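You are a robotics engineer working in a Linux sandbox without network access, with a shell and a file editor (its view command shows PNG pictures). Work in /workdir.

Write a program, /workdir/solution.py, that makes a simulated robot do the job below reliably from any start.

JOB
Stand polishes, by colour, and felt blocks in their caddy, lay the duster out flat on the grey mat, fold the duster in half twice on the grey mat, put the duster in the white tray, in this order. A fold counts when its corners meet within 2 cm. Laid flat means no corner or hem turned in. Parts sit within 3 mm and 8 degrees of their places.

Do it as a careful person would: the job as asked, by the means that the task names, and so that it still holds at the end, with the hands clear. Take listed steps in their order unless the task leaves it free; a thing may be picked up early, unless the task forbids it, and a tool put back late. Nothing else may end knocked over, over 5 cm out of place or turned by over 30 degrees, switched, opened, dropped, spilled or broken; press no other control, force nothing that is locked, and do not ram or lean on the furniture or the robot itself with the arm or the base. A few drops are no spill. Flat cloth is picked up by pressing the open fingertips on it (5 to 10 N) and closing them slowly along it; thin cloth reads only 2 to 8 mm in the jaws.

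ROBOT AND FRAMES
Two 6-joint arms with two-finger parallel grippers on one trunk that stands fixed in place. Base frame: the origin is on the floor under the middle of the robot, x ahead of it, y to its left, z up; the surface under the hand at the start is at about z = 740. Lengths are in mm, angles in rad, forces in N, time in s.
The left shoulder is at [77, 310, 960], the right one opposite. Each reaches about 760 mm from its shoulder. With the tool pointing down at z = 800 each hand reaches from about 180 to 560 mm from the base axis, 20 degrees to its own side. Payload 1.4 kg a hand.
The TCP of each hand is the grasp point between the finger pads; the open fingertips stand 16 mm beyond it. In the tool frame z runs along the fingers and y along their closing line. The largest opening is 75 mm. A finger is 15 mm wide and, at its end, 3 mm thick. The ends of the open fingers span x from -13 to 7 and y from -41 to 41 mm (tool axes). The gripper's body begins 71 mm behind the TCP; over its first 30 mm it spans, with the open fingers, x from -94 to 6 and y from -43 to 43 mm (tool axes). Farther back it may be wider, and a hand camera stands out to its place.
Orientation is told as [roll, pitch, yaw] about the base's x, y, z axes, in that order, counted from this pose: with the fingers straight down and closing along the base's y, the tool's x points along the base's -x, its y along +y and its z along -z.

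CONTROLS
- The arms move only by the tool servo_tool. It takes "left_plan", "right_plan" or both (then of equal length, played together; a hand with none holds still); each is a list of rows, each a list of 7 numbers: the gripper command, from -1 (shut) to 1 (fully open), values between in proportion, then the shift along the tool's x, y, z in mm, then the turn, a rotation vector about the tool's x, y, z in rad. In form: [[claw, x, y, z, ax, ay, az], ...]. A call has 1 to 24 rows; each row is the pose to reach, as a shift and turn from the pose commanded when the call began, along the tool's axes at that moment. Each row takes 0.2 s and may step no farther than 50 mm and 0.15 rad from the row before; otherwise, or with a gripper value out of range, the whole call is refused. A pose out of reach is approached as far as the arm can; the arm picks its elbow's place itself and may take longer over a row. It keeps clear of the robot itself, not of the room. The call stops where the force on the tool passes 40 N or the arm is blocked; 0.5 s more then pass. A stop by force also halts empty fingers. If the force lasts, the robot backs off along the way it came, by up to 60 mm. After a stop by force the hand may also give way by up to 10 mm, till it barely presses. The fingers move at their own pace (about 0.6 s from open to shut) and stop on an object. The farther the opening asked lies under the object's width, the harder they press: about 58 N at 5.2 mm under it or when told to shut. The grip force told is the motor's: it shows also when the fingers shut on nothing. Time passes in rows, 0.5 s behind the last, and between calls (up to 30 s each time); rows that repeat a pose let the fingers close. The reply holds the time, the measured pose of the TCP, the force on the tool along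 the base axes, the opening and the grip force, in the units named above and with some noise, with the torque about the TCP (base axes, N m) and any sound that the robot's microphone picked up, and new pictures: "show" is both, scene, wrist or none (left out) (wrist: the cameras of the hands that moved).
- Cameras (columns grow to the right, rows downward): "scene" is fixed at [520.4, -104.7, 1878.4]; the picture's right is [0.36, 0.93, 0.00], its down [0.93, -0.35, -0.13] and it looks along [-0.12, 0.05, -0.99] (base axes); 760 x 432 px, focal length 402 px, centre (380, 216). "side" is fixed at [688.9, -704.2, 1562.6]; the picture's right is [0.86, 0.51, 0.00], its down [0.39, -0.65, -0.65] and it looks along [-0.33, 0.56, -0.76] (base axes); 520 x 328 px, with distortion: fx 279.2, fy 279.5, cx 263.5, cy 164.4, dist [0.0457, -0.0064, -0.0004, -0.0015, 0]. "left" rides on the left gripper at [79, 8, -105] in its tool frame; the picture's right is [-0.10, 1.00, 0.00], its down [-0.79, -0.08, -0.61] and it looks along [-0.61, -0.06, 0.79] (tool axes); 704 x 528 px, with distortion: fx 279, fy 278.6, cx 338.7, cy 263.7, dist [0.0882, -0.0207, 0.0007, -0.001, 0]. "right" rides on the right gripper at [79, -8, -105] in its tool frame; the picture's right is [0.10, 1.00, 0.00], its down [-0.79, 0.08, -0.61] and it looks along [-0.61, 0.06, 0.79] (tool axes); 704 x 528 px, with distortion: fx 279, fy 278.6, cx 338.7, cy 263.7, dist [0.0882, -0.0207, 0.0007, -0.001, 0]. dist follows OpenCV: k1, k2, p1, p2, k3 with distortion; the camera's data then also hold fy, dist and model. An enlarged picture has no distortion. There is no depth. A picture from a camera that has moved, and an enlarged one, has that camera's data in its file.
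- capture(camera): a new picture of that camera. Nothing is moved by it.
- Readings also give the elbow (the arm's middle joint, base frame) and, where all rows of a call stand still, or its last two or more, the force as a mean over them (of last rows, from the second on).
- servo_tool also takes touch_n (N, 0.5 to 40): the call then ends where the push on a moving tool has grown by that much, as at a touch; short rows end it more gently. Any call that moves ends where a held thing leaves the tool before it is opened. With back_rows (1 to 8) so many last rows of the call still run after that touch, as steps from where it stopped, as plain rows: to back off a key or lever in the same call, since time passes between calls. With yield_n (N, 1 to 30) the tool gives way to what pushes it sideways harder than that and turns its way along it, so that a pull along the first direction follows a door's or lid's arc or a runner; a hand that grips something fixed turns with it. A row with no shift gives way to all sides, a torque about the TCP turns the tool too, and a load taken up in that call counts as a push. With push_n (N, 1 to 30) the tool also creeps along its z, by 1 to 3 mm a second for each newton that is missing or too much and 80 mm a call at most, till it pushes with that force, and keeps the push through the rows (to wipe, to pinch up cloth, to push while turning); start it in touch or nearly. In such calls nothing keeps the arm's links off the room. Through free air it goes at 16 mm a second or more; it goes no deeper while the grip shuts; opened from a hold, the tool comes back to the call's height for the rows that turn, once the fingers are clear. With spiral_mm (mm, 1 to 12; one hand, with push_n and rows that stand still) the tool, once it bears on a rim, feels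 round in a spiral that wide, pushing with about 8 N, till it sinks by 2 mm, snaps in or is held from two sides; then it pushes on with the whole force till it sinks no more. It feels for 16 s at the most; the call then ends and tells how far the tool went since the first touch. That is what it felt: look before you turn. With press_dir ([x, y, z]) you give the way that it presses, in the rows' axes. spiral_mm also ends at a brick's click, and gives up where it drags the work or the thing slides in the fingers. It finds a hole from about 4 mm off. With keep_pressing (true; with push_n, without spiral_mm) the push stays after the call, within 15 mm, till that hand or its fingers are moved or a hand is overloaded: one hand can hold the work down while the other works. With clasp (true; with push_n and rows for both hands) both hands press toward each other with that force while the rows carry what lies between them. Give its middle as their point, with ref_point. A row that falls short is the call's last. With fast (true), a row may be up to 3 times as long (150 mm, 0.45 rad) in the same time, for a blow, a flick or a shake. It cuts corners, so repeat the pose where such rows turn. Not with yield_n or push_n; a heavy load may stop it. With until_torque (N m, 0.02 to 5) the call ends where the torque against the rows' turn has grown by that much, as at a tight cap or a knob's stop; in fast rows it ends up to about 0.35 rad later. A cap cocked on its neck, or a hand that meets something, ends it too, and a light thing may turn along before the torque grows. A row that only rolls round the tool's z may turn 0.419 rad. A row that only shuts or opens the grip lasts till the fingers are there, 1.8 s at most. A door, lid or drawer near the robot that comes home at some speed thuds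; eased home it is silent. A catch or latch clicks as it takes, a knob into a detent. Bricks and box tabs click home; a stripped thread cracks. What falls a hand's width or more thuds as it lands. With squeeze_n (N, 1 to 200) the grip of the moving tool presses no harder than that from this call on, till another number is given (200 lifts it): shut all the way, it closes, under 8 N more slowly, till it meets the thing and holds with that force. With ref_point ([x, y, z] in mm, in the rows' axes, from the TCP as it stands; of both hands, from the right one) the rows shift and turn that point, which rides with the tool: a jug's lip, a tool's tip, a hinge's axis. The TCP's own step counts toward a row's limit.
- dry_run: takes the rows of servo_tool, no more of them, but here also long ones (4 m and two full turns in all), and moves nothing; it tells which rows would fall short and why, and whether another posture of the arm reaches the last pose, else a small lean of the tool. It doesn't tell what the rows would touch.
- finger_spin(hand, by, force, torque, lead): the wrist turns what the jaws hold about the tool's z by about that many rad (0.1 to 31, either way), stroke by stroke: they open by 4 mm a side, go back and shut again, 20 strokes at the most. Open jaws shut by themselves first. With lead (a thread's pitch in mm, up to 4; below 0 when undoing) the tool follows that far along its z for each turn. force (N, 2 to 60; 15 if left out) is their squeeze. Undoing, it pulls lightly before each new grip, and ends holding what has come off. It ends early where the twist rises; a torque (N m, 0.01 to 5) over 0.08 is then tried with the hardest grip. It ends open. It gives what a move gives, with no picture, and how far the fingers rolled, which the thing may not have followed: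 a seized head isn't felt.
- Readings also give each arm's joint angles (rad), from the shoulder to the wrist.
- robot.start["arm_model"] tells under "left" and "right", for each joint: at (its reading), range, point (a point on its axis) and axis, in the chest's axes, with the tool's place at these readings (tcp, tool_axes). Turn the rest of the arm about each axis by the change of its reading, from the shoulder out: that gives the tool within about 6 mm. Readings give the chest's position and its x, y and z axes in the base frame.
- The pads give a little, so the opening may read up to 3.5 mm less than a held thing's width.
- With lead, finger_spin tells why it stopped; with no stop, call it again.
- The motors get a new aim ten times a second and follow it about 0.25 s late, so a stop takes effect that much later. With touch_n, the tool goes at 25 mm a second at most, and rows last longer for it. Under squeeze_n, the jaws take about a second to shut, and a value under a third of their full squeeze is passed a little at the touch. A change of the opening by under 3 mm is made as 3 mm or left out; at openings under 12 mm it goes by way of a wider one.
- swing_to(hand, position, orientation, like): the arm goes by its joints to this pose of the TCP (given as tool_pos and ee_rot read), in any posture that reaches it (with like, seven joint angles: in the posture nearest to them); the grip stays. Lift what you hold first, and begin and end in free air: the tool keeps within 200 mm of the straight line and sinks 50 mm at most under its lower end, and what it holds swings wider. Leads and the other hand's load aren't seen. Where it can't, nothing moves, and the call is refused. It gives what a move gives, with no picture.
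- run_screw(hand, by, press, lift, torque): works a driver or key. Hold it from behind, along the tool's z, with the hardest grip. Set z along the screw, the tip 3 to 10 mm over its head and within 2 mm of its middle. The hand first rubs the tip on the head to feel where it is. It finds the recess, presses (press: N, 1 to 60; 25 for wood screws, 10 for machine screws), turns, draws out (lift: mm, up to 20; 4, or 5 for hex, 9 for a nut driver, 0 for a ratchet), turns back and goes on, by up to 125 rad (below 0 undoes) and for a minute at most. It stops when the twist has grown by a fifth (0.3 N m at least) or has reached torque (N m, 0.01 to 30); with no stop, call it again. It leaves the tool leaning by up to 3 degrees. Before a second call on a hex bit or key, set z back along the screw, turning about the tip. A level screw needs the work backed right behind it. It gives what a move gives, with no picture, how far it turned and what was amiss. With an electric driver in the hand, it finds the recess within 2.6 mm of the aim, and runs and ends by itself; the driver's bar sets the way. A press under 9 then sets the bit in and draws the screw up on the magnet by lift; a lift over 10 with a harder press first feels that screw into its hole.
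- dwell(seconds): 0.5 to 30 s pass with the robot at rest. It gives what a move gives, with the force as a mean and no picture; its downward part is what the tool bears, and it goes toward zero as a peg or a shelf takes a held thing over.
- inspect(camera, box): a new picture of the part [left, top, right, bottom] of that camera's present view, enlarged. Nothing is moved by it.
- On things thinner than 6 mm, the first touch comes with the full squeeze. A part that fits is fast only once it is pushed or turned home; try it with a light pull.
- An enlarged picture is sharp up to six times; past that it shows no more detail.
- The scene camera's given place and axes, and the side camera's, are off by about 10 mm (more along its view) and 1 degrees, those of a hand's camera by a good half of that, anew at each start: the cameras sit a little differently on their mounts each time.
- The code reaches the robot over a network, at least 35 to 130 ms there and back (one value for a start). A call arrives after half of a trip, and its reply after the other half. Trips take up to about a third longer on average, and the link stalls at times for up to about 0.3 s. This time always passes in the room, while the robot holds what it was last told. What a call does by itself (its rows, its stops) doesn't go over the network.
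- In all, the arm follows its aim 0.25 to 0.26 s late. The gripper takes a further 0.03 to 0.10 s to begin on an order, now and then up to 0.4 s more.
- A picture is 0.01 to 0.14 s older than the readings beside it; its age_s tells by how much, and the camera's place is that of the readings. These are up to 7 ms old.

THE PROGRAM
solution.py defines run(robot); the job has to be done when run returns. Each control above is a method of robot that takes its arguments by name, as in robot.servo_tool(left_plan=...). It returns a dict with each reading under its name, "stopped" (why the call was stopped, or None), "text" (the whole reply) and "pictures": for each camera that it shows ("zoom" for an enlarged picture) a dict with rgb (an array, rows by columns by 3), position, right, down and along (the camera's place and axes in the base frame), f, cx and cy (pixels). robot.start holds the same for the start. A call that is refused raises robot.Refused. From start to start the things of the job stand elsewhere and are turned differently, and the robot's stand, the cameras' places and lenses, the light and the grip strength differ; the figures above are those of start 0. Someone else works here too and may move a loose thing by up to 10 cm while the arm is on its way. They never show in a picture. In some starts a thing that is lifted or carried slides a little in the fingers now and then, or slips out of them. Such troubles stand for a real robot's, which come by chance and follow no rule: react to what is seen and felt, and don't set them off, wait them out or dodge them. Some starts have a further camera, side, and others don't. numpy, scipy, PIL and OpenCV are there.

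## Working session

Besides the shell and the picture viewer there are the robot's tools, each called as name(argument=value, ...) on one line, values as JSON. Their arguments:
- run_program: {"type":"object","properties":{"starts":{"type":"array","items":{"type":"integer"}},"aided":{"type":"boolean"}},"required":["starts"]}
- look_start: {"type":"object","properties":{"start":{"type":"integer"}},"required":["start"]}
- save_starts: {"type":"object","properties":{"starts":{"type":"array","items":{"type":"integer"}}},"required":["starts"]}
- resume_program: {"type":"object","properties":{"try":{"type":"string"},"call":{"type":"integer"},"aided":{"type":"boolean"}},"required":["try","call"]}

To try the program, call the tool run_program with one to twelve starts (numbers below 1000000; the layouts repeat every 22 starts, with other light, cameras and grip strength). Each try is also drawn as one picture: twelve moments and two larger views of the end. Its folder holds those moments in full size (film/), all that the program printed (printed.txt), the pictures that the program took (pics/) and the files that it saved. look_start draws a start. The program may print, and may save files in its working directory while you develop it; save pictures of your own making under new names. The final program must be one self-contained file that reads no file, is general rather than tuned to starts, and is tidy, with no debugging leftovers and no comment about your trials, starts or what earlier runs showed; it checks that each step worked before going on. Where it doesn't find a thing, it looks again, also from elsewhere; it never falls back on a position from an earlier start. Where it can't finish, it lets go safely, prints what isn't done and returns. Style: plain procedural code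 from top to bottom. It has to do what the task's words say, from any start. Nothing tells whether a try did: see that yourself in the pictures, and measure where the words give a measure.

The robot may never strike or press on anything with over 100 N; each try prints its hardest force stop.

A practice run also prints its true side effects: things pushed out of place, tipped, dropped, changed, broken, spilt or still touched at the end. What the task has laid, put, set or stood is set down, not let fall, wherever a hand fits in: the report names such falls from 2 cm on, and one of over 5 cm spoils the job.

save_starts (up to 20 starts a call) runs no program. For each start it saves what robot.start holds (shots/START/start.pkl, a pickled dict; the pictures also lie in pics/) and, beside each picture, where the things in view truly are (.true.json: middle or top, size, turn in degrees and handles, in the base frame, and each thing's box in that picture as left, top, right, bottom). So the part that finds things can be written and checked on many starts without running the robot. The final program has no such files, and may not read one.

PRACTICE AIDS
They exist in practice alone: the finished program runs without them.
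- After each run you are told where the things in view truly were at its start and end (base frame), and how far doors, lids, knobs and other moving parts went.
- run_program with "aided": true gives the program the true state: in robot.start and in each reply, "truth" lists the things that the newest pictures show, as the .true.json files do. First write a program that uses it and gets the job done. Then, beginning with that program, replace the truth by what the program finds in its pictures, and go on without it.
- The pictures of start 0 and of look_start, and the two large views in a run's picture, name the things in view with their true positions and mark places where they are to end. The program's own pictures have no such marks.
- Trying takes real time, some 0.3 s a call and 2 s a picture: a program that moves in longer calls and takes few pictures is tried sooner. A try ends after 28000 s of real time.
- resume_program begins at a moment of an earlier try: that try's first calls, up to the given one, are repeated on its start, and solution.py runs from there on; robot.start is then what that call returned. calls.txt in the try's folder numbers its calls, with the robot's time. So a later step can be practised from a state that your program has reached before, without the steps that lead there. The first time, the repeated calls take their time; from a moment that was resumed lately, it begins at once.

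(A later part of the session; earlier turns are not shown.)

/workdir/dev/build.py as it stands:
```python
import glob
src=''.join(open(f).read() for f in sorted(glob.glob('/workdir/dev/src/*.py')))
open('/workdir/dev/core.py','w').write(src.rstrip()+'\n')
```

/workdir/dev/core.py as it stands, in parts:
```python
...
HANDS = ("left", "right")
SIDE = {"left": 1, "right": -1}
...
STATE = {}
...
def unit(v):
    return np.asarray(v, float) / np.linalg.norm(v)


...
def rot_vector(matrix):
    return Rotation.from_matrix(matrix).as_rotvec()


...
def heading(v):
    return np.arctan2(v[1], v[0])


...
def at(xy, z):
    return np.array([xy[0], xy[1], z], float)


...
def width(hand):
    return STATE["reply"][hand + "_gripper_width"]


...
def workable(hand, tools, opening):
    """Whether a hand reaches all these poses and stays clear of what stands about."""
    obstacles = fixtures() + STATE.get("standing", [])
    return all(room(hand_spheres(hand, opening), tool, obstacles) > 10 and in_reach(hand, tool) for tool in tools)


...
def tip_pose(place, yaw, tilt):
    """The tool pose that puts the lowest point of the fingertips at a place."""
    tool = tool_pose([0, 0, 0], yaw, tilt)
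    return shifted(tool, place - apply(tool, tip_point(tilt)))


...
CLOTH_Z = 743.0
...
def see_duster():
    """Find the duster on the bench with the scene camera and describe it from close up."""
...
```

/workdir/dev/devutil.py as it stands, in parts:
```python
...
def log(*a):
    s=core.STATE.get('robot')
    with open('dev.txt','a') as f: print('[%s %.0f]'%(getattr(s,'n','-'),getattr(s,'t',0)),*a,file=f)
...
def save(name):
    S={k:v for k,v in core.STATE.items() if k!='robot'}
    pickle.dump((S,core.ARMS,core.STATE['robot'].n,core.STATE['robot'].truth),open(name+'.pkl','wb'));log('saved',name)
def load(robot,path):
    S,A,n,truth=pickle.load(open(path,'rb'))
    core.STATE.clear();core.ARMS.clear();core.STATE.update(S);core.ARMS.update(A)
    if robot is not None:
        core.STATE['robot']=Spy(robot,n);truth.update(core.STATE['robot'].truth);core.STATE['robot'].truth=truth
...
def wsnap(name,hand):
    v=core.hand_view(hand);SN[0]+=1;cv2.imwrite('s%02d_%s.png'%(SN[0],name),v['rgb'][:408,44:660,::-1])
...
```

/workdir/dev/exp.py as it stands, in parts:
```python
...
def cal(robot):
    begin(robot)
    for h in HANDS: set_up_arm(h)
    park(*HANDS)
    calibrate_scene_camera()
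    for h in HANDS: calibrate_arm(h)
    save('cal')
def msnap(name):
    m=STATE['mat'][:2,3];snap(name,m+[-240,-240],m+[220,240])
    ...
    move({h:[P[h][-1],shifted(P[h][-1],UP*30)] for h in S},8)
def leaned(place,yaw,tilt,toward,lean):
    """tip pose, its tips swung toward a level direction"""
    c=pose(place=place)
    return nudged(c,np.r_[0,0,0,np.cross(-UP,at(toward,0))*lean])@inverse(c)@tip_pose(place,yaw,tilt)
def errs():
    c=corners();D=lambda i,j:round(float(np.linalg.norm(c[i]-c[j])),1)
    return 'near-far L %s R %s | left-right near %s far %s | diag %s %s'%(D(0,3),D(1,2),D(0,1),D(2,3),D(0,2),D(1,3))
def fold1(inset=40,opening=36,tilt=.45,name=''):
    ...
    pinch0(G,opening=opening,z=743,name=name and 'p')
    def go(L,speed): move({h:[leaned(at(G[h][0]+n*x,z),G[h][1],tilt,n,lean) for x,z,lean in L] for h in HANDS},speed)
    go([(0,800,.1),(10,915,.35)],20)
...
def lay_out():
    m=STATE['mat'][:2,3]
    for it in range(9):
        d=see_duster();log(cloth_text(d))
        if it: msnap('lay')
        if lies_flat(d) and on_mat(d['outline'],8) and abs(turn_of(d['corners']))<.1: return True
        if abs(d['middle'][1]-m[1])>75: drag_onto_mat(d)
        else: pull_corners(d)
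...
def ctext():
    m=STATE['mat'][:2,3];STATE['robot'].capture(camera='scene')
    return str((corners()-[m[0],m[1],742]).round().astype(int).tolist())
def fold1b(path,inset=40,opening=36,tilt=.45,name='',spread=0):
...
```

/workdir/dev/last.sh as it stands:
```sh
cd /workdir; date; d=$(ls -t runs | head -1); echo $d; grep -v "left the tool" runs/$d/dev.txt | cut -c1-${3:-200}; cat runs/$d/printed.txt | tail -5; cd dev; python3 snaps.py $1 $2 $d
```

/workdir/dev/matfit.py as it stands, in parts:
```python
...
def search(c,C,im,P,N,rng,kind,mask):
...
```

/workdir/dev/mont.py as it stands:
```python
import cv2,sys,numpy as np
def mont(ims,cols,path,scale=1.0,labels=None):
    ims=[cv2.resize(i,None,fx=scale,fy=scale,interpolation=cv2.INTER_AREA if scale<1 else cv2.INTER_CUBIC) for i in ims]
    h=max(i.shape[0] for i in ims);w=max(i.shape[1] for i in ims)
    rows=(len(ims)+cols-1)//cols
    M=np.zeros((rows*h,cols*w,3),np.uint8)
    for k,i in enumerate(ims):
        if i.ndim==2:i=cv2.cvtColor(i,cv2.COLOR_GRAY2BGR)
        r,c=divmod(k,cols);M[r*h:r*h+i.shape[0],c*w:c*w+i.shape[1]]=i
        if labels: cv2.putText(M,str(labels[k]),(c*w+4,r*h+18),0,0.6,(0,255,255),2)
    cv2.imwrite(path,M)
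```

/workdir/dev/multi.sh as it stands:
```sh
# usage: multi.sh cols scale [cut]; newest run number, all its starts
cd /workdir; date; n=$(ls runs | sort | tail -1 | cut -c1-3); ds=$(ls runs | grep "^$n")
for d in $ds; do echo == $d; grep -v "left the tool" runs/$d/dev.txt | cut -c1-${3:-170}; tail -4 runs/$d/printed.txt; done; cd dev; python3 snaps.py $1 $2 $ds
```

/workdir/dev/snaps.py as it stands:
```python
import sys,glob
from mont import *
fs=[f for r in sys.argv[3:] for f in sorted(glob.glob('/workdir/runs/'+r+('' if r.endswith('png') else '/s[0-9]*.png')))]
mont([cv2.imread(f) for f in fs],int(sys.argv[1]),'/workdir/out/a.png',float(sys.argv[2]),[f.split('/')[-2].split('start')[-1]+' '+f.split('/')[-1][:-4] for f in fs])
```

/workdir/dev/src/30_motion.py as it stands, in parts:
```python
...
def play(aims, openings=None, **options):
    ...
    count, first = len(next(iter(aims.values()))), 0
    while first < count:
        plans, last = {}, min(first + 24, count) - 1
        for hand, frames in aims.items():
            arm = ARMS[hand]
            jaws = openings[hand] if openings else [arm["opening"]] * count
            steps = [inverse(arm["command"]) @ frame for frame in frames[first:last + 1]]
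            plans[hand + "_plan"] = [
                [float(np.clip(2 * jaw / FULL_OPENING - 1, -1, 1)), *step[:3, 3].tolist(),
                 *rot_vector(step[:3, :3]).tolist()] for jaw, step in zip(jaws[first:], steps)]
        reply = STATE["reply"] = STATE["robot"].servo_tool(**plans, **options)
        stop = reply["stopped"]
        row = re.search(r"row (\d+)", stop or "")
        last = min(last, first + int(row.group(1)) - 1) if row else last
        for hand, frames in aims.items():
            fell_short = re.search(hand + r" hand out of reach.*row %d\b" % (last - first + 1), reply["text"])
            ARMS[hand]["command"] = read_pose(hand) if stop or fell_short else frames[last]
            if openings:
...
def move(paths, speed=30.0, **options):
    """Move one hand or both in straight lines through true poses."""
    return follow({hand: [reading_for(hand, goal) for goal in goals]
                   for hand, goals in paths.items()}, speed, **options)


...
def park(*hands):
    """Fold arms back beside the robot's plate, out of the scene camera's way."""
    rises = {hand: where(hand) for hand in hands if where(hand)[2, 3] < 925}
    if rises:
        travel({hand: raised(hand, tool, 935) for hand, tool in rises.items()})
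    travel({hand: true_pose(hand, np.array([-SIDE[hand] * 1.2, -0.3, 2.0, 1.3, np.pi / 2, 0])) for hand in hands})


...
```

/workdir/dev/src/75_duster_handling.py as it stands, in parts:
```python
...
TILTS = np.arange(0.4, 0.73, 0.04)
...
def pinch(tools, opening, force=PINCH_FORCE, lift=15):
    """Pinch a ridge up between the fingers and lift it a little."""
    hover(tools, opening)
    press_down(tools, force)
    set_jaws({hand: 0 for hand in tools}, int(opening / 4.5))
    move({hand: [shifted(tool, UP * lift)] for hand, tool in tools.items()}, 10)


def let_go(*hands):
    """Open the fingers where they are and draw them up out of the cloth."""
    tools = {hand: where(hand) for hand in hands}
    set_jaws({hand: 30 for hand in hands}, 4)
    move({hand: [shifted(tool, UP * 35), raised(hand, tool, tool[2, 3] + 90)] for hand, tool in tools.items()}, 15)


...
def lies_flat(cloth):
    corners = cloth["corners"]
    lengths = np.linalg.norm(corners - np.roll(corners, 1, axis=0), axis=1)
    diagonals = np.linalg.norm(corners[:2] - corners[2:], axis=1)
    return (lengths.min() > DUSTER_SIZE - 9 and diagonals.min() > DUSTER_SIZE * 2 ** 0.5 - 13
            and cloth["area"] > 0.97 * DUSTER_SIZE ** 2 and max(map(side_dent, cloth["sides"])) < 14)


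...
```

View /workdir/out/a.png

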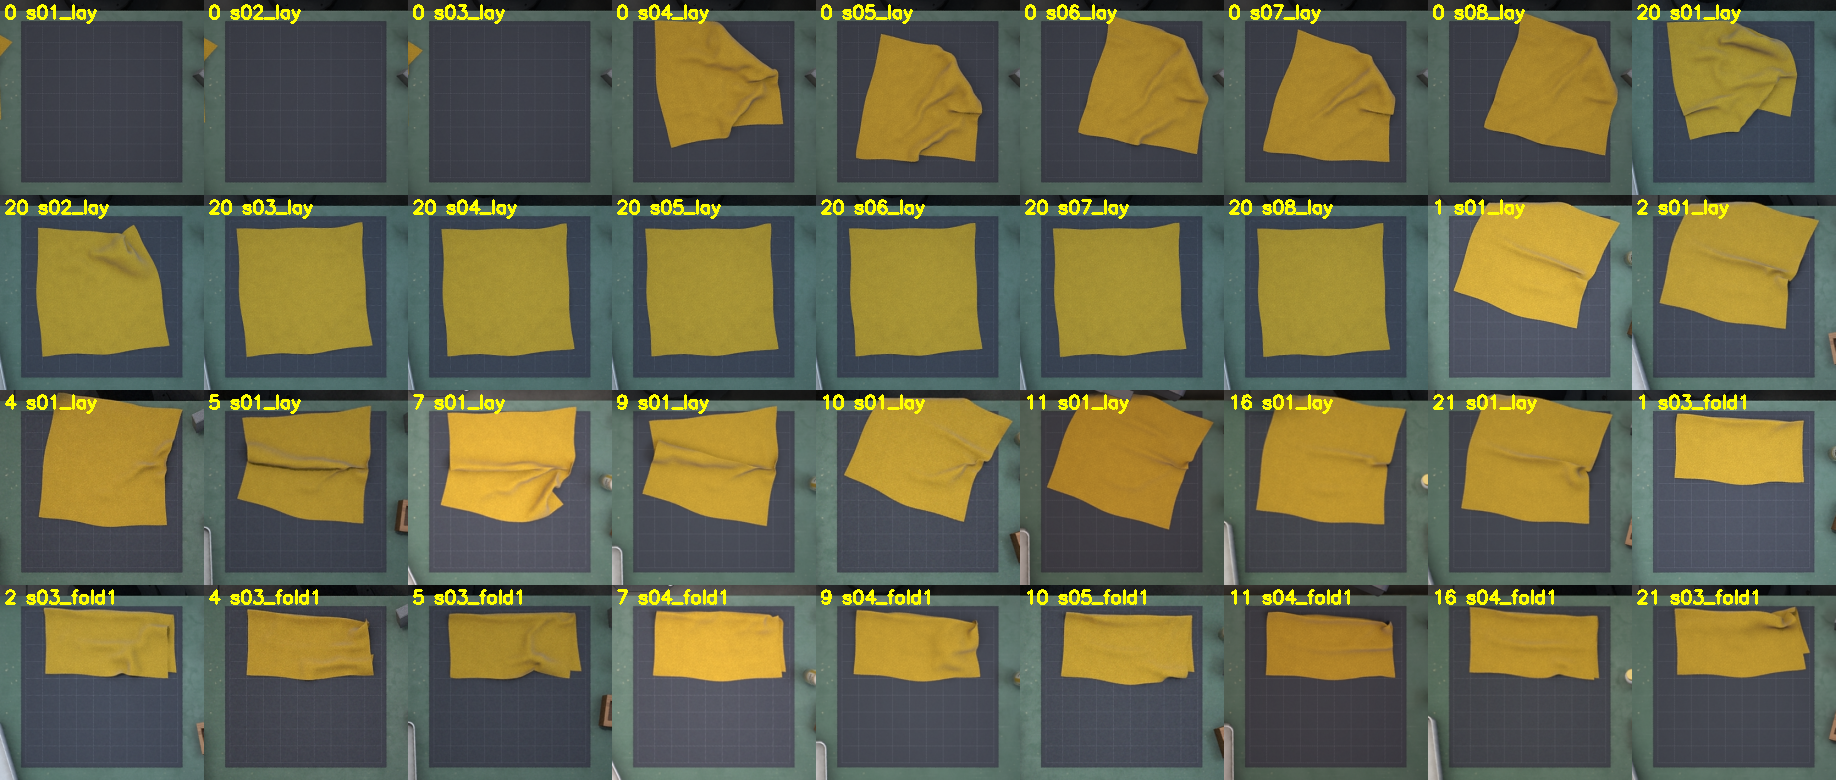

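```bash
cd /workdir; grep "left the tool" runs/018_start9/dev.txt | head -4 | cut -c1-260; python3 - <<'E'
s=open('/workdir/dev/exp.py').read()
s=s.replace('def leaned(place','def leaned0(place').replace('[leaned(at(','[leaned0(at(')
open('/workdir/dev/exp.py','w').write(s)
p='/workdir/dev/src/30_motion.py';s=open(p).read()
s=s.replace('''*step[:3, 3].tolist(),
                 *rot_vector(step[:3, :3]).tolist()]''','''*step[:3, 3].round(3).tolist(),
                 *rot_vector(step[:3, :3]).round(5).tolist()]''')
open(p,'w').write(s)
E
cd dev; python3 build.py; sed -i 's/^cd \/workdir; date;/cd \/workdir; rm -f out\/a.png; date;/' last.sh multi.sh
```

```text
(no output)
```

resume_program(try="017_start9", call=106, aided=true)

```text
start 9: the program ran to its end; ended at 232 s after 38 calls; force stops 0; side effects: none; picture: runs/019_start9/film.png
truly, at the start (base frame, mm): polish caddy middle [543.0, 451.0, 757.0], turned -108.0 degrees; coarse polish middle [373.0, 373.0, 786.0], turned -140.0 degrees; medium polish middle [405.0, 307.0, 786.0], turned -84.0 degrees; fine polish middle [308.0, 565.0, 786.0], turned -32.0 degrees; felt block middle [340.0, 494.0, 772.0], turned 58.0 degrees; felt block middle [278.0, 361.0, 772.0], turned 131.0 degrees; duster middle [349.0, -351.0, 741.0], its own corners [[188.0, -199.0, 735.0], [197.0, -501.0, 741.0], [501.0, -496.0, 741.0], [491.0, -195.0, 742.0]], 100% lying open; grey mat top [425.0, 70.0, 742.0], turned -90.0 degrees; white tray top [657.0, -248.0, 744.0], turned -89.0 degrees
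truly, at the end (base frame, mm): polish caddy middle [543.0, 451.0, 757.0], turned -108.0 degrees; coarse polish middle [373.0, 373.0, 786.0], turned -140.0 degrees; medium polish middle [405.0, 307.0, 786.0], turned -84.0 degrees; fine polish middle [308.0, 565.0, 786.0], turned -32.0 degrees; felt block middle [340.0, 494.0, 772.0], turned 58.0 degrees; felt block middle [278.0, 361.0, 772.0], turned 131.0 degrees; duster middle [318.0, 74.0, 748.0], its own corners [[355.0, 235.0, 743.0], [383.0, -68.0, 743.0], [396.0, -74.0, 743.0], [391.0, 227.0, 743.0]], 50% lying open; grey mat top [425.0, 70.0, 742.0], turned -90.0 degrees; white tray top [657.0, -248.0, 744.0], turned -89.0 degrees
```

```bash
cd /workdir; bash dev/last.sh 4 0.7 | grep -v " kp "; grep -c "left the tool" runs/019*/dev.txt
```

```text
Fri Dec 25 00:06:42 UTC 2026
019_start9
[117 202] widths [2.1, 1.9]
[119 204] (0, 770, 0) [[-134, 159, 1], [-162, -143, 1], [100, -163, 1], [115, 137, 2]]
[122 205] (0, 820, 0.1) [[-93, 160, 1], [-131, -141, 1], [67, -159, 1], [84, 142, 2]]
[125 207] (5, 870, 0.2) [[-15, 159, 22], [-84, -132, 1], [23, -150, 1], [4, 151, 10]]
[128 208] (10, 915, 0.35) [[-7, 156, 62], [-35, -142, 30], [-17, -149, 33], [-7, 148, 52]]
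[131 210] (-5, 890, 0.35) [[-26, 159, 37], [-45, -142, 7], [-26, -149, 10], [-26, 147, 28]]
[134 212] (-50, 830, 0.4) [[-53, 161, 1], [-44, -142, 1], [-30, -148, 1], [-21, 152, 1]]
[137 215] (-135, 752, 0.4) [[-63, 163, 1], [-43, -140, 1], [-28, -145, 1], [-30, 155, 1]]
[144 232] fold1 corners [[-70, 165, 1], [-42, -138, 1], [-29, -144, 1], [-34, 157, 1]] 772.0 0.5
[144 232] near-far L 36.9 R 14.3 | left-right near 304.3 far 301.0 | diag 311.7 295.1
0
```

View /workdir/out/a.png

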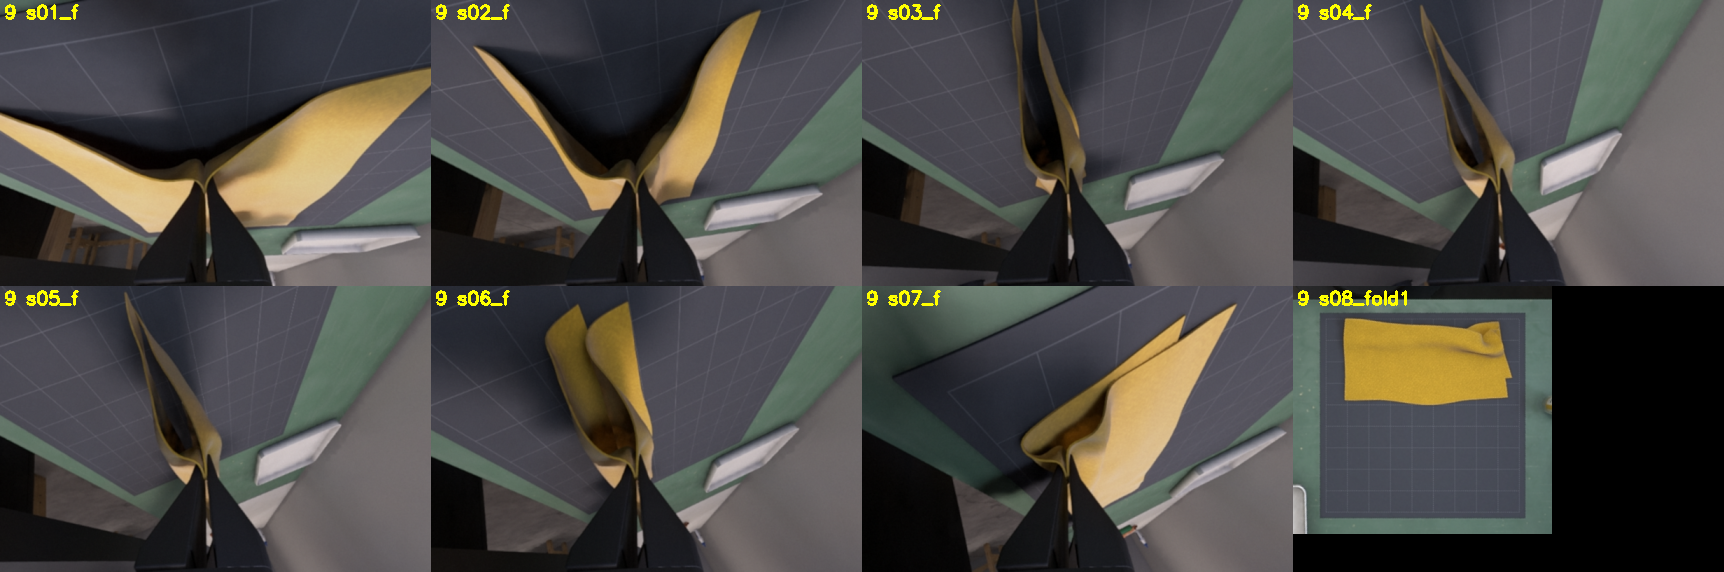

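```bash
cd /workdir; cat > solution.py <<'E'
import sys,os; sys.path.insert(0,'/workdir/dev')
from exp import *
def run(robot):
    load(robot,'/workdir/runs/017_start9/laid.pkl')
    fold1b([([(0,770,0)],10),([(0,820,.1),(20,905,.35),(85,905,.55)],20),([(70,885,.55),(30,870,.5)],15),([(-30,840,.5)],15),([(-85,795,.5),(-120,765,.5),(-145,752,.5)],15)],name='x',inset=20)
E
```

```text
(no output)
```

resume_program(try="017_start9", call=106, aided=true)

```text
start 9: the program ran to its end; ended at 231 s after 32 calls; force stops 0; side effects: none; picture: runs/020_start9/film.png
truly, at the start (base frame, mm): polish caddy middle [543.0, 451.0, 757.0], turned -108.0 degrees; coarse polish middle [373.0, 373.0, 786.0], turned -140.0 degrees; medium polish middle [405.0, 307.0, 786.0], turned -84.0 degrees; fine polish middle [308.0, 565.0, 786.0], turned -32.0 degrees; felt block middle [340.0, 494.0, 772.0], turned 58.0 degrees; felt block middle [278.0, 361.0, 772.0], turned 131.0 degrees; duster middle [349.0, -351.0, 741.0], its own corners [[188.0, -199.0, 735.0], [197.0, -501.0, 741.0], [501.0, -496.0, 741.0], [491.0, -195.0, 742.0]], 100% lying open; grey mat top [425.0, 70.0, 742.0], turned -90.0 degrees; white tray top [657.0, -248.0, 744.0], turned -89.0 degrees
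truly, at the end (base frame, mm): polish caddy middle [543.0, 451.0, 757.0], turned -108.0 degrees; coarse polish middle [373.0, 373.0, 786.0], turned -140.0 degrees; medium polish middle [405.0, 307.0, 786.0], turned -84.0 degrees; fine polish middle [308.0, 565.0, 786.0], turned -32.0 degrees; felt block middle [340.0, 494.0, 772.0], turned 58.0 degrees; felt block middle [278.0, 361.0, 772.0], turned 131.0 degrees; duster middle [334.0, 70.0, 744.0], its own corners [[412.0, 222.0, 743.0], [396.0, -80.0, 743.0], [401.0, -83.0, 745.0], [410.0, 218.0, 746.0]], 52% lying open; grey mat top [425.0, 70.0, 742.0], turned -90.0 degrees; white tray top [657.0, -248.0, 744.0], turned -89.0 degrees
```

```bash
cd /workdir; bash dev/last.sh 3 0.6 | grep -v " kp "
```

```text
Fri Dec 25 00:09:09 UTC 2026
020_start9
[117 207] widths [2.7, 2.1]
[119 208] (0, 770, 0) [[-137, 156, 1], [-160, -145, 1], [100, -167, 1], [117, 134, 2]]
[122 212] (85, 905, 0.55) [[71, 142, 23], [58, -160, 26], [70, -165, 31], [90, 134, 33]]
[125 214] (30, 870, 0.5) [[48, 144, 1], [34, -156, 1], [43, -162, 1], [61, 138, 2]]
[128 216] (-30, 840, 0.5) [[35, 146, 1], [15, -156, 1], [23, -159, 2], [38, 141, 3]]
[130 219] call 130 servo_tool stopped: None ["right hand out of reach, approached as far as the arm can: row 11 (row 11: the arm would meet the robot's body; short by 10.0 mm and 0.0 rad)"]
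[131 219] (-145, 752, 0.5) [[-14, 152, 1], [-29, -150, 1], [-25, -153, 3], [-16, 149, 4]]
[138 231] fold1 corners [[-13, 152, 1], [-29, -150, 1], [-24, -153, 3], [-15, 148, 4]] 758.0 0.52
[138 231] near-far L 5.4 R 6.2 | left-right near 302.4 far 301.1 | diag 305.2 298.3
```

View /workdir/out/a.png

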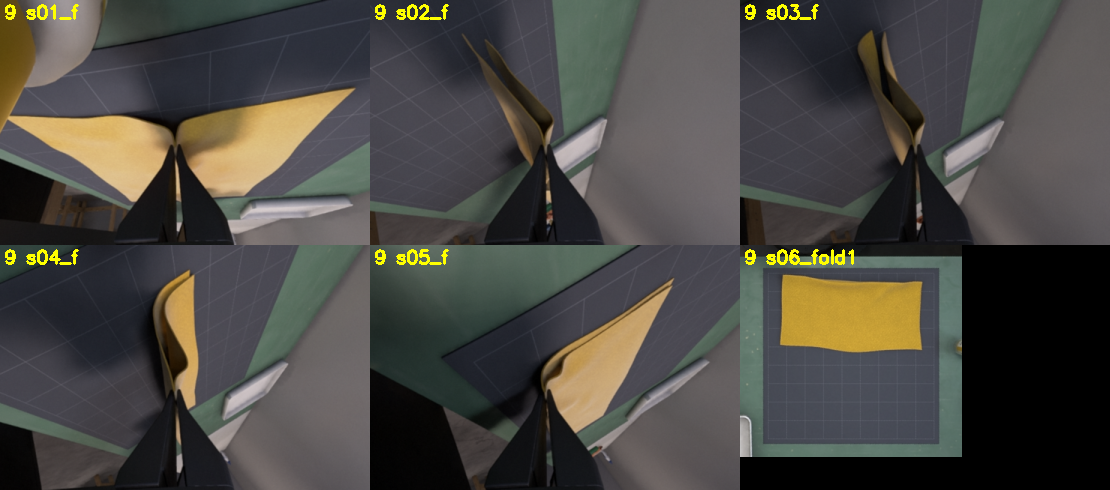

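```bash
cd /workdir/dev; python3 - <<'E'
import glob,cv2,re
from mont import *
ims=[];L=[]
for s in (1,2,11,5,21,4,7,10,16):
    t=[l for l in open('/workdir/runs/017_start%d/dev.txt'%s) if 'dpinch' in l]
    for f,l in zip(sorted(glob.glob('/workdir/runs/017_start%d/s*_d.png'%s)),t):
        im=cv2.imread(f)[70:290,165:425];ims.append(im);w=l.split();L.append('%d o%s f%s w%s'%(s,w[4],w[5],w[-1]))
mont(ims,6,'/workdir/out/a.png',1.1,L)
E
```

```text
(no output)
```

View /workdir/out/a.png

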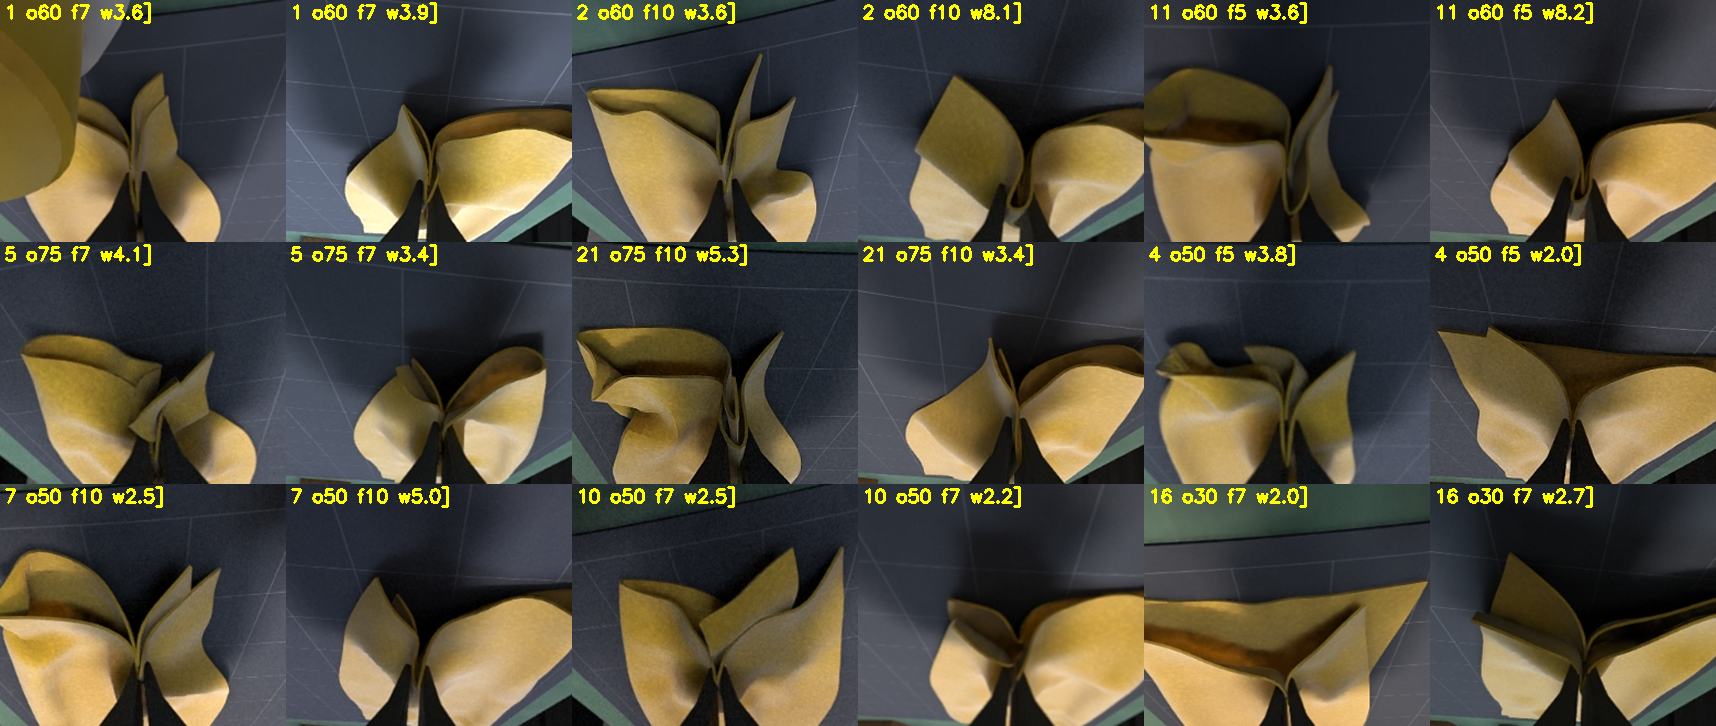

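```bash
cd /workdir/dev; cat > src/80_folding.py <<'E'
# ---------------------------------------------------------------- folding

# How a hanging cloth is laid down: distance still to go, and height of the fingertips.
DESCENT = [(230, 905), (215, 885), (175, 870), (115, 840), (60, 795), (25, 765), (0, 752)]


def leaning_path(hand, spots, yaw, tilt, toward, lean):
    """Poses through some spots, each leaned as near to the wish as reach and room allow; or None."""
    path = []
    for spot in spots:
        leans = sorted(np.arange(-0.6, 0.76, 0.1), key=lambda angle: abs(angle - lean))
        tools = (leaned(tip_pose(spot, yaw, tilt), spot, toward, angle) for angle in leans)
        path.append(next((tool for tool in tools if workable(hand, [tool], 30)), None))
        if path[-1] is None:
            return None
    return path


def fold_path(hand, start, end, yaw, tilt, trailing):
    """Poses that lift a pinched ridge till the cloth hangs, then lay it down trailing; or None."""
    for stretch in (1.0, 0.9, 0.8):
        down = [at(end + trailing * stretch * left, z) for left, z in DESCENT]
        rise = leaning_path(hand, [at(start, 800), at(start, 860), (at(start, 905) + down[0]) / 2],
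                            yaw, tilt, trailing, 0.1)
        descent = leaning_path(hand, down, yaw, tilt, trailing, 0.4)
        if rise and descent:
            return rise + descent
    return None


def fold_once(cloth):
    """Pinch both ends of the middle line, let the halves hang together and lay them down."""
    corners, middle = cloth["corners"], STATE["mat"][:2, 3]
    ends = {"right": corners[:2].mean(0), "left": corners[2:].mean(0)}
    across = unit(ends["left"] - ends["right"])
    trailing = np.array([across[1], -across[0]])
    grips, paths = {}, {}
    for hand, side in (("right", cloth["sides"][0]), ("left", cloth["sides"][2])):
        inward = -SIDE[hand] * across
        start = side[np.abs((side - ends[hand]) @ trailing).argmin()] + 21 * inward
        end = start + middle - [125, 0] - cloth["middle"]
        for tilt in TILTS[1:]:
            grips[hand] = tip_pose(at(start, CLOTH_Z), heading(inward), tilt)
            if workable(hand, [grips[hand]], 36):
                break
        paths[hand] = fold_path(hand, start, end, heading(inward), tilt, trailing)
    pinch(grips, 36)
    move(paths, 15)
    let_go(*HANDS)
    park(*HANDS)


def fold_again(cloth, inset=75, opening=60, least_tilt=1):
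    corners, middle = cloth["corners"], STATE["mat"][:2, 3]
    hem, crease = corners[1:3].mean(0), corners[[0, 3]].mean(0)
    ahead = unit(corners[2] + corners[3] - corners[0] - corners[1])[::-1] * [1, -1]
    trailing = np.array([-ahead[1], ahead[0]])
    start = cloth["middle"] + ahead * ((hem - cloth["middle"]) @ ahead - inset)
    end = start - trailing * 150
    for tilt, hand in itertools.product(TILTS[least_tilt:], sorted(HANDS, key=lambda hand: -SIDE[hand] * (middle[1] - 45))):
        grip = tip_pose(at(start, CLOTH_Z + 1), heading(ahead), tilt)
        path = workable(hand, [grip], opening) and fold_path(hand, start, end, heading(ahead), tilt, trailing)
        if path:
            break
    pinch({hand: grip}, opening)
    return hand, path


E
sed -i 's/0.97 \* DUSTER_SIZE \*\* 2/0.955 * DUSTER_SIZE ** 2/' src/75_duster_handling.py; python3 build.py; cd ..; cat > solution.py <<'E'
import sys,os; sys.path.insert(0,'/workdir/dev')
from exp import *
def run(robot):
    s=int(os.getcwd().split('start')[-1])
    cal(robot);log('mat',STATE['mat'][:2,3])
    if not lay_out(): return
    save('laid')
    fold_once(see_duster());msnap('fold1');log('F1',errs());save('fold1')
    inset,opening,lt={1:(75,60,1),2:(75,60,5),4:(55,60,1),5:(55,60,5),10:(75,72,1),11:(40,60,1),16:(65,60,1),21:(65,72,1)}[s]
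    h,path=fold_again(see_duster(),inset,opening,lt);log('F2 pinch',h,inset,opening,lt,width(h))
    move({h:path[:4]},15);log('F2 hang',ctext(),width(h));wsnap('hang',h)
    move({h:path[4:]},15);log('F2 down',ctext());wsnap('down',h)
    let_go(h);park(h);msnap('fold2');log('F2',errs());save('fold2')
E
```

```text
(no output)
```

run_program(starts=[1,2,4,5,10,11,16,21], aided=true)

```text
start 1: the program ran to its end; ended at 247 s after 132 calls; force stops 0; side effects: none; picture: runs/021_start1/film.png
truly, at the start (base frame, mm): polish caddy middle [568.0, 323.0, 757.0], turned -109.0 degrees; coarse polish middle [425.0, 316.0, 786.0], turned 13.0 degrees; medium polish middle [385.0, 208.0, 786.0], turned 0.0 degrees; fine polish middle [366.0, 272.0, 786.0], turned -140.0 degrees; felt block middle [437.0, 439.0, 772.0], turned -112.0 degrees; felt block middle [294.0, 265.0, 772.0], turned 75.0 degrees; duster middle [391.0, -354.0, 740.0], its own corners [[244.0, -189.0, 735.0], [239.0, -490.0, 716.0], [530.0, -512.0, 741.0], [546.0, -211.0, 745.0]], 100% lying open; grey mat top [475.0, -30.0, 742.0], turned -90.0 degrees; white tray top [661.0, -379.0, 744.0], turned -86.0 degrees; tray middle [661.0, -379.0, 752.0], turned -86.0 degrees
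truly, at the end (base frame, mm): polish caddy middle [568.0, 323.0, 757.0], turned -109.0 degrees; coarse polish middle [425.0, 316.0, 786.0], turned 13.0 degrees; medium polish middle [385.0, 208.0, 786.0], turned 0.0 degrees; fine polish middle [366.0, 272.0, 786.0], turned -140.0 degrees; felt block middle [437.0, 439.0, 772.0], turned -112.0 degrees; felt block middle [294.0, 265.0, 772.0], turned 75.0 degrees; duster middle [418.0, -97.0, 756.0], its own corners [[453.0, 54.0, 743.0], [414.0, -151.0, 743.0], [450.0, -57.0, 744.0], [486.0, -64.0, 747.0]], 27% lying open; grey mat top [475.0, -30.0, 742.0], turned -90.0 degrees; white tray top [661.0, -379.0, 744.0], turned -86.0 degrees

start 2: the program ran to its end; ended at 239 s after 133 calls; force stops 0; side effects: none; picture: runs/021_start2/film.png
truly, at the start (base frame, mm): polish caddy middle [528.0, 469.0, 757.0], turned -79.0 degrees; coarse polish middle [329.0, 467.0, 786.0], turned -139.0 degrees; medium polish middle [348.0, 402.0, 786.0], turned 11.0 degrees; fine polish middle [424.0, 612.0, 786.0], turned 8.0 degrees; felt block middle [352.0, 632.0, 772.0], turned 163.0 degrees; felt block middle [259.0, 403.0, 772.0], turned 5.0 degrees; duster middle [345.0, -204.0, 741.0], its own corners [[193.0, -43.0, 736.0], [187.0, -345.0, 730.0], [488.0, -359.0, 741.0], [496.0, -57.0, 746.0]], 100% lying open; grey mat top [425.0, 120.0, 742.0], turned -90.0 degrees; white tray top [633.0, -188.0, 744.0], turned -73.0 degrees; tray middle [633.0, -188.0, 752.0], turned -73.0 degrees
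truly, at the end (base frame, mm): polish caddy middle [528.0, 469.0, 757.0], turned -79.0 degrees; coarse polish middle [329.0, 467.0, 786.0], turned -139.0 degrees; medium polish middle [348.0, 402.0, 786.0], turned 11.0 degrees; fine polish middle [424.0, 612.0, 786.0], turned 8.0 degrees; felt block middle [352.0, 632.0, 772.0], turned 163.0 degrees; felt block middle [259.0, 403.0, 772.0], turned 5.0 degrees; duster middle [363.0, 16.0, 751.0], its own corners [[438.0, 95.0, 744.0], [434.0, 90.0, 743.0], [411.0, 64.0, 743.0], [436.0, 75.0, 747.0]], 26% lying open; grey mat top [425.0, 120.0, 742.0], turned -90.0 degrees; white tray top [633.0, -188.0, 744.0], turned -73.0 degrees

start 4: the program ran to its end; ended at 321 s after 186 calls; force stops 0; side effects: none; picture: runs/021_start4/film.png
truly, at the start (base frame, mm): polish caddy middle [496.0, 389.0, 757.0], turned -81.0 degrees; coarse polish middle [300.0, 326.0, 786.0], turned 17.0 degrees; medium polish middle [386.0, 318.0, 786.0], turned -26.0 degrees; fine polish middle [346.0, 387.0, 786.0], turned 40.0 degrees; felt block middle [290.0, 466.0, 772.0], turned -96.0 degrees; felt block middle [268.0, 257.0, 772.0], turned 26.0 degrees; duster middle [347.0, -395.0, 741.0], its own corners [[200.0, -229.0, 741.0], [187.0, -530.0, 726.0], [485.0, -554.0, 741.0], [503.0, -253.0, 742.0]], 100% lying open; grey mat top [425.0, 20.0, 742.0], turned -90.0 degrees; white tray top [621.0, -333.0, 744.0], turned -93.0 degrees
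truly, at the end (base frame, mm): polish caddy middle [496.0, 389.0, 757.0], turned -81.0 degrees; coarse polish middle [300.0, 326.0, 786.0], turned 17.0 degrees; medium polish middle [386.0, 327.0, 786.0], turned -29.0 degrees; fine polish middle [346.0, 387.0, 786.0], turned 40.0 degrees; felt block middle [290.0, 466.0, 772.0], turned -96.0 degrees; felt block middle [268.0, 257.0, 772.0], turned 26.0 degrees; duster middle [435.0, 59.0, 743.0], its own corners [[269.0, 186.0, 743.0], [304.0, -107.0, 743.0], [589.0, -54.0, 743.0], [533.0, 132.0, 743.0]], 91% lying open; grey mat top [425.0, 20.0, 742.0], turned -90.0 degrees; white tray top [621.0, -333.0, 744.0], turned -93.0 degrees; small enamel tin middle [720.0, 430.0, 776.0], turned -65.0 degrees; wood stain tin middle [700.0, 550.0, 799.0], turned -105.0 degrees; tray middle [621.0, -333.0, 752.0], turned -93.0 degrees

start 5: the program ran to its end; ended at 235 s after 134 calls; force stops 0; side effects: none; picture: runs/021_start5/film.png
truly, at the start (base frame, mm): polish caddy middle [496.0, 501.0, 757.0], turned -97.0 degrees; coarse polish middle [398.0, 559.0, 786.0], turned 70.0 degrees; medium polish middle [373.0, 433.0, 786.0], turned 101.0 degrees; fine polish middle [336.0, 500.0, 786.0], turned -142.0 degrees; felt block middle [281.0, 608.0, 772.0], turned -58.0 degrees; felt block middle [265.0, 412.0, 772.0], turned -84.0 degrees; duster middle [357.0, -162.0, 741.0], its own corners [[203.0, -3.0, 741.0], [199.0, -304.0, 741.0], [503.0, -314.0, 741.0], [506.0, -14.0, 744.0]], 100% lying open; grey mat top [425.0, 170.0, 742.0], turned -90.0 degrees; white tray top [615.0, -155.0, 744.0], turned -88.0 degrees; tray middle [615.0, -155.0, 752.0], turned -88.0 degrees
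truly, at the end (base frame, mm): polish caddy middle [496.0, 501.0, 757.0], turned -97.0 degrees; coarse polish middle [398.0, 559.0, 786.0], turned 70.0 degrees; medium polish middle [373.0, 433.0, 786.0], turned 101.0 degrees; fine polish middle [336.0, 500.0, 786.0], turned -142.0 degrees; felt block middle [281.0, 608.0, 772.0], turned -58.0 degrees; felt block middle [265.0, 412.0, 772.0], turned -84.0 degrees; duster middle [376.0, 64.0, 751.0], its own corners [[469.0, 109.0, 743.0], [427.0, 99.0, 743.0], [390.0, 102.0, 743.0], [460.0, 106.0, 750.0]], 26% lying open; grey mat top [425.0, 170.0, 742.0], turned -90.0 degrees; white tray top [615.0, -155.0, 744.0], turned -88.0 degrees

start 10: the program ran to its end; ended at 321 s after 188 calls; force stops 0; side effects: none; picture: runs/021_start10/film.png
truly, at the start (base frame, mm): polish caddy middle [523.0, 510.0, 757.0], turned 108.0 degrees; coarse polish middle [406.0, 521.0, 786.0], turned -124.0 degrees; medium polish middle [302.0, 413.0, 786.0], turned 31.0 degrees; fine polish middle [270.0, 577.0, 786.0], turned -176.0 degrees; felt block middle [363.0, 642.0, 772.0], turned 42.0 degrees; felt block middle [380.0, 422.0, 772.0], turned -103.0 degrees; duster middle [345.0, -246.0, 741.0], its own corners [[189.0, -90.0, 735.0], [191.0, -389.0, 735.0], [493.0, -395.0, 741.0], [492.0, -95.0, 742.0]], 100% lying open; grey mat top [425.0, 170.0, 742.0], turned -90.0 degrees; white tray top [604.0, -192.0, 744.0], turned -94.0 degrees; tray middle [604.0, -192.0, 752.0], turned -94.0 degrees
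truly, at the end (base frame, mm): polish caddy middle [523.0, 510.0, 757.0], turned 108.0 degrees; coarse polish middle [406.0, 521.0, 786.0], turned -124.0 degrees; medium polish middle [302.0, 413.0, 786.0], turned 31.0 degrees; fine polish middle [270.0, 577.0, 786.0], turned -176.0 degrees; felt block middle [363.0, 642.0, 772.0], turned 42.0 degrees; felt block middle [380.0, 422.0, 772.0], turned -103.0 degrees; duster middle [406.0, 188.0, 744.0], its own corners [[257.0, 321.0, 743.0], [245.0, 55.0, 743.0], [543.0, 30.0, 743.0], [557.0, 329.0, 744.0]], 98% lying open; grey mat top [425.0, 170.0, 742.0], turned -90.0 degrees; white tray top [604.0, -192.0, 744.0], turned -94.0 degrees

start 11: the program ran to its end; ended at 280 s after 148 calls; force stops 0; side effects: none; picture: runs/021_start11/film.png
truly, at the start (base frame, mm): polish caddy middle [552.0, 415.0, 757.0], turned 69.0 degrees; coarse polish middle [384.0, 261.0, 786.0], turned 53.0 degrees; medium polish middle [501.0, 232.0, 786.0], turned 94.0 degrees; fine polish middle [396.0, 328.0, 786.0], turned -80.0 degrees; felt block middle [312.0, 366.0, 772.0], turned 100.0 degrees; felt block middle [329.0, 229.0, 772.0], turned 177.0 degrees; duster middle [390.0, -365.0, 740.0], its own corners [[238.0, -207.0, 728.0], [237.0, -509.0, 727.0], [537.0, -516.0, 741.0], [538.0, -214.0, 744.0]], 100% lying open; grey mat top [475.0, -30.0, 742.0], turned -90.0 degrees; white tray top [663.0, -352.0, 744.0], turned -90.0 degrees
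truly, at the end (base frame, mm): polish caddy middle [552.0, 415.0, 757.0], turned 69.0 degrees; coarse polish middle [384.0, 261.0, 786.0], turned 53.0 degrees; medium polish middle [501.0, 231.0, 786.0], turned 94.0 degrees; fine polish middle [396.0, 328.0, 786.0], turned -80.0 degrees; felt block middle [312.0, 366.0, 772.0], turned 100.0 degrees; felt block middle [329.0, 229.0, 772.0], turned 177.0 degrees; duster middle [430.0, -126.0, 748.0], its own corners [[517.0, -63.0, 743.0], [500.0, -62.0, 743.0], [527.0, -93.0, 743.0], [517.0, -84.0, 747.0]], 28% lying open; grey mat top [475.0, -30.0, 742.0], turned -90.0 degrees; white tray top [663.0, -352.0, 744.0], turned -90.0 degrees

start 16: the program ran to its end; ended at 262 s after 148 calls; force stops 0; side effects: none; picture: runs/021_start16/film.png
truly, at the start (base frame, mm): polish caddy middle [532.0, 384.0, 757.0], turned -87.0 degrees; coarse polish middle [416.0, 338.0, 786.0], turned 100.0 degrees; medium polish middle [412.0, 267.0, 786.0], turned 71.0 degrees; fine polish middle [465.0, 550.0, 786.0], turned 46.0 degrees; felt block middle [344.0, 400.0, 772.0], turned -5.0 degrees; felt block middle [249.0, 352.0, 772.0], turned 44.0 degrees; duster middle [346.0, -309.0, 741.0], its own corners [[185.0, -161.0, 726.0], [198.0, -463.0, 741.0], [502.0, -451.0, 741.0], [484.0, -150.0, 746.0]], 100% lying open; grey mat top [425.0, 20.0, 742.0], turned -90.0 degrees; white tray top [610.0, -291.0, 744.0], turned -83.0 degrees
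truly, at the end (base frame, mm): polish caddy middle [532.0, 384.0, 757.0], turned -87.0 degrees; coarse polish middle [416.0, 338.0, 786.0], turned 100.0 degrees; medium polish middle [412.0, 267.0, 786.0], turned 71.0 degrees; fine polish middle [465.0, 550.0, 786.0], turned 46.0 degrees; felt block middle [344.0, 400.0, 772.0], turned -5.0 degrees; felt block middle [249.0, 352.0, 772.0], turned 44.0 degrees; duster middle [369.0, -82.0, 747.0], its own corners [[452.0, -10.0, 743.0], [440.0, -12.0, 743.0], [454.0, -39.0, 743.0], [457.0, -35.0, 746.0]], 28% lying open; grey mat top [425.0, 20.0, 742.0], turned -90.0 degrees; white tray top [610.0, -291.0, 744.0], turned -83.0 degrees

start 21: the program ran to its end; ended at 279 s after 136 calls; force stops 0; side effects: none; picture: runs/021_start21/film.png
truly, at the start (base frame, mm): polish caddy middle [594.0, 418.0, 757.0], turned -104.0 degrees; coarse polish middle [464.0, 419.0, 786.0], turned 169.0 degrees; medium polish middle [420.0, 329.0, 786.0], turned 76.0 degrees; fine polish middle [451.0, 487.0, 786.0], turned 2.0 degrees; felt block middle [331.0, 392.0, 772.0], turned 52.0 degrees; felt block middle [325.0, 323.0, 772.0], turned 74.0 degrees; duster middle [389.0, -311.0, 741.0], its own corners [[238.0, -152.0, 730.0], [238.0, -452.0, 721.0], [534.0, -463.0, 741.0], [536.0, -165.0, 753.0]], 100% lying open; grey mat top [475.0, 70.0, 742.0], turned -90.0 degrees; white tray top [662.0, -274.0, 744.0], turned -72.0 degrees; tray middle [662.0, -274.0, 752.0], turned -72.0 degrees
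truly, at the end (base frame, mm): polish caddy middle [594.0, 418.0, 757.0], turned -104.0 degrees; coarse polish middle [464.0, 419.0, 786.0], turned 169.0 degrees; medium polish middle [423.0, 388.0, 757.0], turned -4.0 degrees; fine polish middle [451.0, 487.0, 786.0], turned 2.0 degrees; felt block middle [331.0, 392.0, 772.0], turned 52.0 degrees; felt block middle [325.0, 323.0, 772.0], turned 74.0 degrees; duster middle [415.0, -35.0, 751.0], its own corners [[495.0, 51.0, 743.0], [480.0, 14.0, 744.0], [486.0, 10.0, 743.0], [488.0, 36.0, 747.0]], 27% lying open; grey mat top [475.0, 70.0, 742.0], turned -90.0 degrees; white tray top [662.0, -274.0, 744.0], turned -72.0 degrees
```

```bash
cd /workdir; cat > dev/show.sh <<'E'
# usage: show.sh 'grep-pattern' 'picture-regex' cols scale [cut]
cd /workdir; rm -f out/a.png; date; n=${N:-$(ls runs | sort | tail -1 | cut -c1-3)}; ds=$(ls runs | grep "^$n" | sort -V)
for d in $ds; do echo == $d; grep -E "$1" runs/$d/dev.txt | cut -c1-${5:-130}; tail -3 runs/$d/printed.txt | cut -c1-200; done; cd dev; python3 - "$2" $3 $4 $ds <<'P'
import sys,glob,re
from mont import *
fs=[f for r in sys.argv[4:] for f in sorted(glob.glob('/workdir/runs/'+r+'/s[0-9]*.png')) if re.search(sys.argv[1],f.split('/')[-1])]
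if fs: mont([cv2.imread(f) for f in fs],int(sys.argv[2]),'/workdir/out/a.png',float(sys.argv[3]),[f.split('/')[-2].split('start')[-1]+' '+f.split('/')[-1][1:-4] for f in fs])
P
E
bash dev/show.sh 'F1|F2|reach' 'fold|hang|down' 8 0.4
```

```text
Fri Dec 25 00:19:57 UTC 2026
== 021_start1
[110 209] F1 near-far L 6.6 R 6.0 | left-right near 303.5 far 301.2 | diag 307.3 297.4
[121 229] F2 pinch right 75 60 1 6.6
[123 233] F2 hang [[13, 120, 1], [-43, -71, 3], [-29, 46, 25], [-2, 94, 29]] 6.9
[126 238] F2 down [[-20, 82, 1], [-61, -120, 1], [-26, -27, 2], [10, -34, 5]]
[132 247] F2 near-far L 122.6 R 100.7 | left-right near 208.7 far 36.8 | diag 111.0 113.0
== 021_start2
[113 196] F1 near-far L 7.3 R 5.7 | left-right near 303.9 far 302.2 | diag 305.5 300.5
[122 219] F2 pinch left 75 60 5 2.6
[124 223] F2 hang [[11, 64, 16], [6, 58, 21], [-1, 45, 41], [8, 72, 36]] 2.6
[127 228] F2 down [[14, -27, 2], [10, -32, 1], [-14, -57, 1], [11, -47, 4]]
[133 239] F2 near-far L 20.3 R 34.7 | left-right near 6.5 far 27.6 | diag 41.1 15.7
== 021_start4
[156 275] call 156 servo_tool stopped: None ["right hand out of reach, approached as far as the arm can: row 5 (row 5: the arm wou
[165 291] call 165 servo_tool stopped: None ["right hand out of reach, approached as far as the arm can: row 1 (row 1: the arm can
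[172 303] call 172 servo_tool stopped: None ["right hand out of reach, approached as far as the arm can: row 5 (row 5: the arm can
[173 305] call 173 servo_tool stopped: None ['right hand out of reach, approached as far as the arm can: row 4 (row 4: joint 4 at 
[178 308] call 178 servo_tool stopped: None ['right hand out of reach, approached as far as the arm can: row 1 (row 1: joint 4 at 
[179 309] call 179 servo_tool stopped: None ['left hand out of reach, approached as far as the arm can: row 1 (row 1: joint 4 at i
[186 321] call 186 servo_tool stopped: None ['left hand out of reach, approached as far as the arm can: row 3 (row 3: joint 4 at i
== 021_start5
[113 196] F1 near-far L 7.3 R 5.7 | left-right near 302.8 far 301.2 | diag 304.5 299.4
[123 216] F2 pinch left 55 60 5 3.4
[125 220] F2 hang [[44, 41, 61], [29, 33, 62], [16, 14, 63], [36, 57, 64]] 3.2
[128 224] F2 down [[44, -62, 1], [1, -71, 1], [-35, -68, 1], [36, -65, 10]]
[134 235] F2 near-far L 11.8 R 37.1 | left-right near 43.2 far 70.5 | diag 79.3 34.5
== 021_start10
== 021_start11
[126 237] F1 near-far L 5.8 R 5.7 | left-right near 302.7 far 301.2 | diag 304.4 299.4
[137 261] F2 pinch right 40 60 1 3.4
[139 265] F2 hang [[30, 83, 25], [18, 87, 25], [34, 62, 43], [30, 82, 48]] 3.4
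[142 271] F2 down [[42, -33, 1], [25, -32, 1], [52, -63, 1], [41, -56, 6]]
[148 280] F2 near-far L 21.4 R 41.1 | left-right near 17.0 far 14.0 | diag 31.6 28.1
== 021_start16
[126 225] F1 near-far L 8.2 R 6.4 | left-right near 304.0 far 301.2 | diag 304.6 300.6
[137 243] F2 pinch right 65 60 1 2.7
[139 247] F2 hang [[26, 61, 20], [19, 58, 22], [22, 36, 39], [30, 62, 45]] 2.7
[142 252] F2 down [[27, -31, 1], [15, -33, 1], [29, -59, 1], [32, -55, 4]]
[148 262] F2 near-far L 25.7 R 30.4 | left-right near 12.2 far 5.8 | diag 29.1 28.8
== 021_start21
[112 224] F1 near-far L 7.0 R 6.4 | left-right near 302.8 far 301.2 | diag 303.4 300.4
[125 259] F2 pinch left 65 72 1 2.9
[127 263] F2 hang [[37, 76, 34], [7, 53, 55], [5, 48, 49], [28, 82, 49]] 2.9
[130 268] F2 down [[15, -24, 1], [2, -61, 2], [9, -65, 1], [9, -38, 3]]
[136 279] F2 near-far L 17.0 R 7.3 | left-right near 39.9 far 26.4 | diag 42.0 23.6
```

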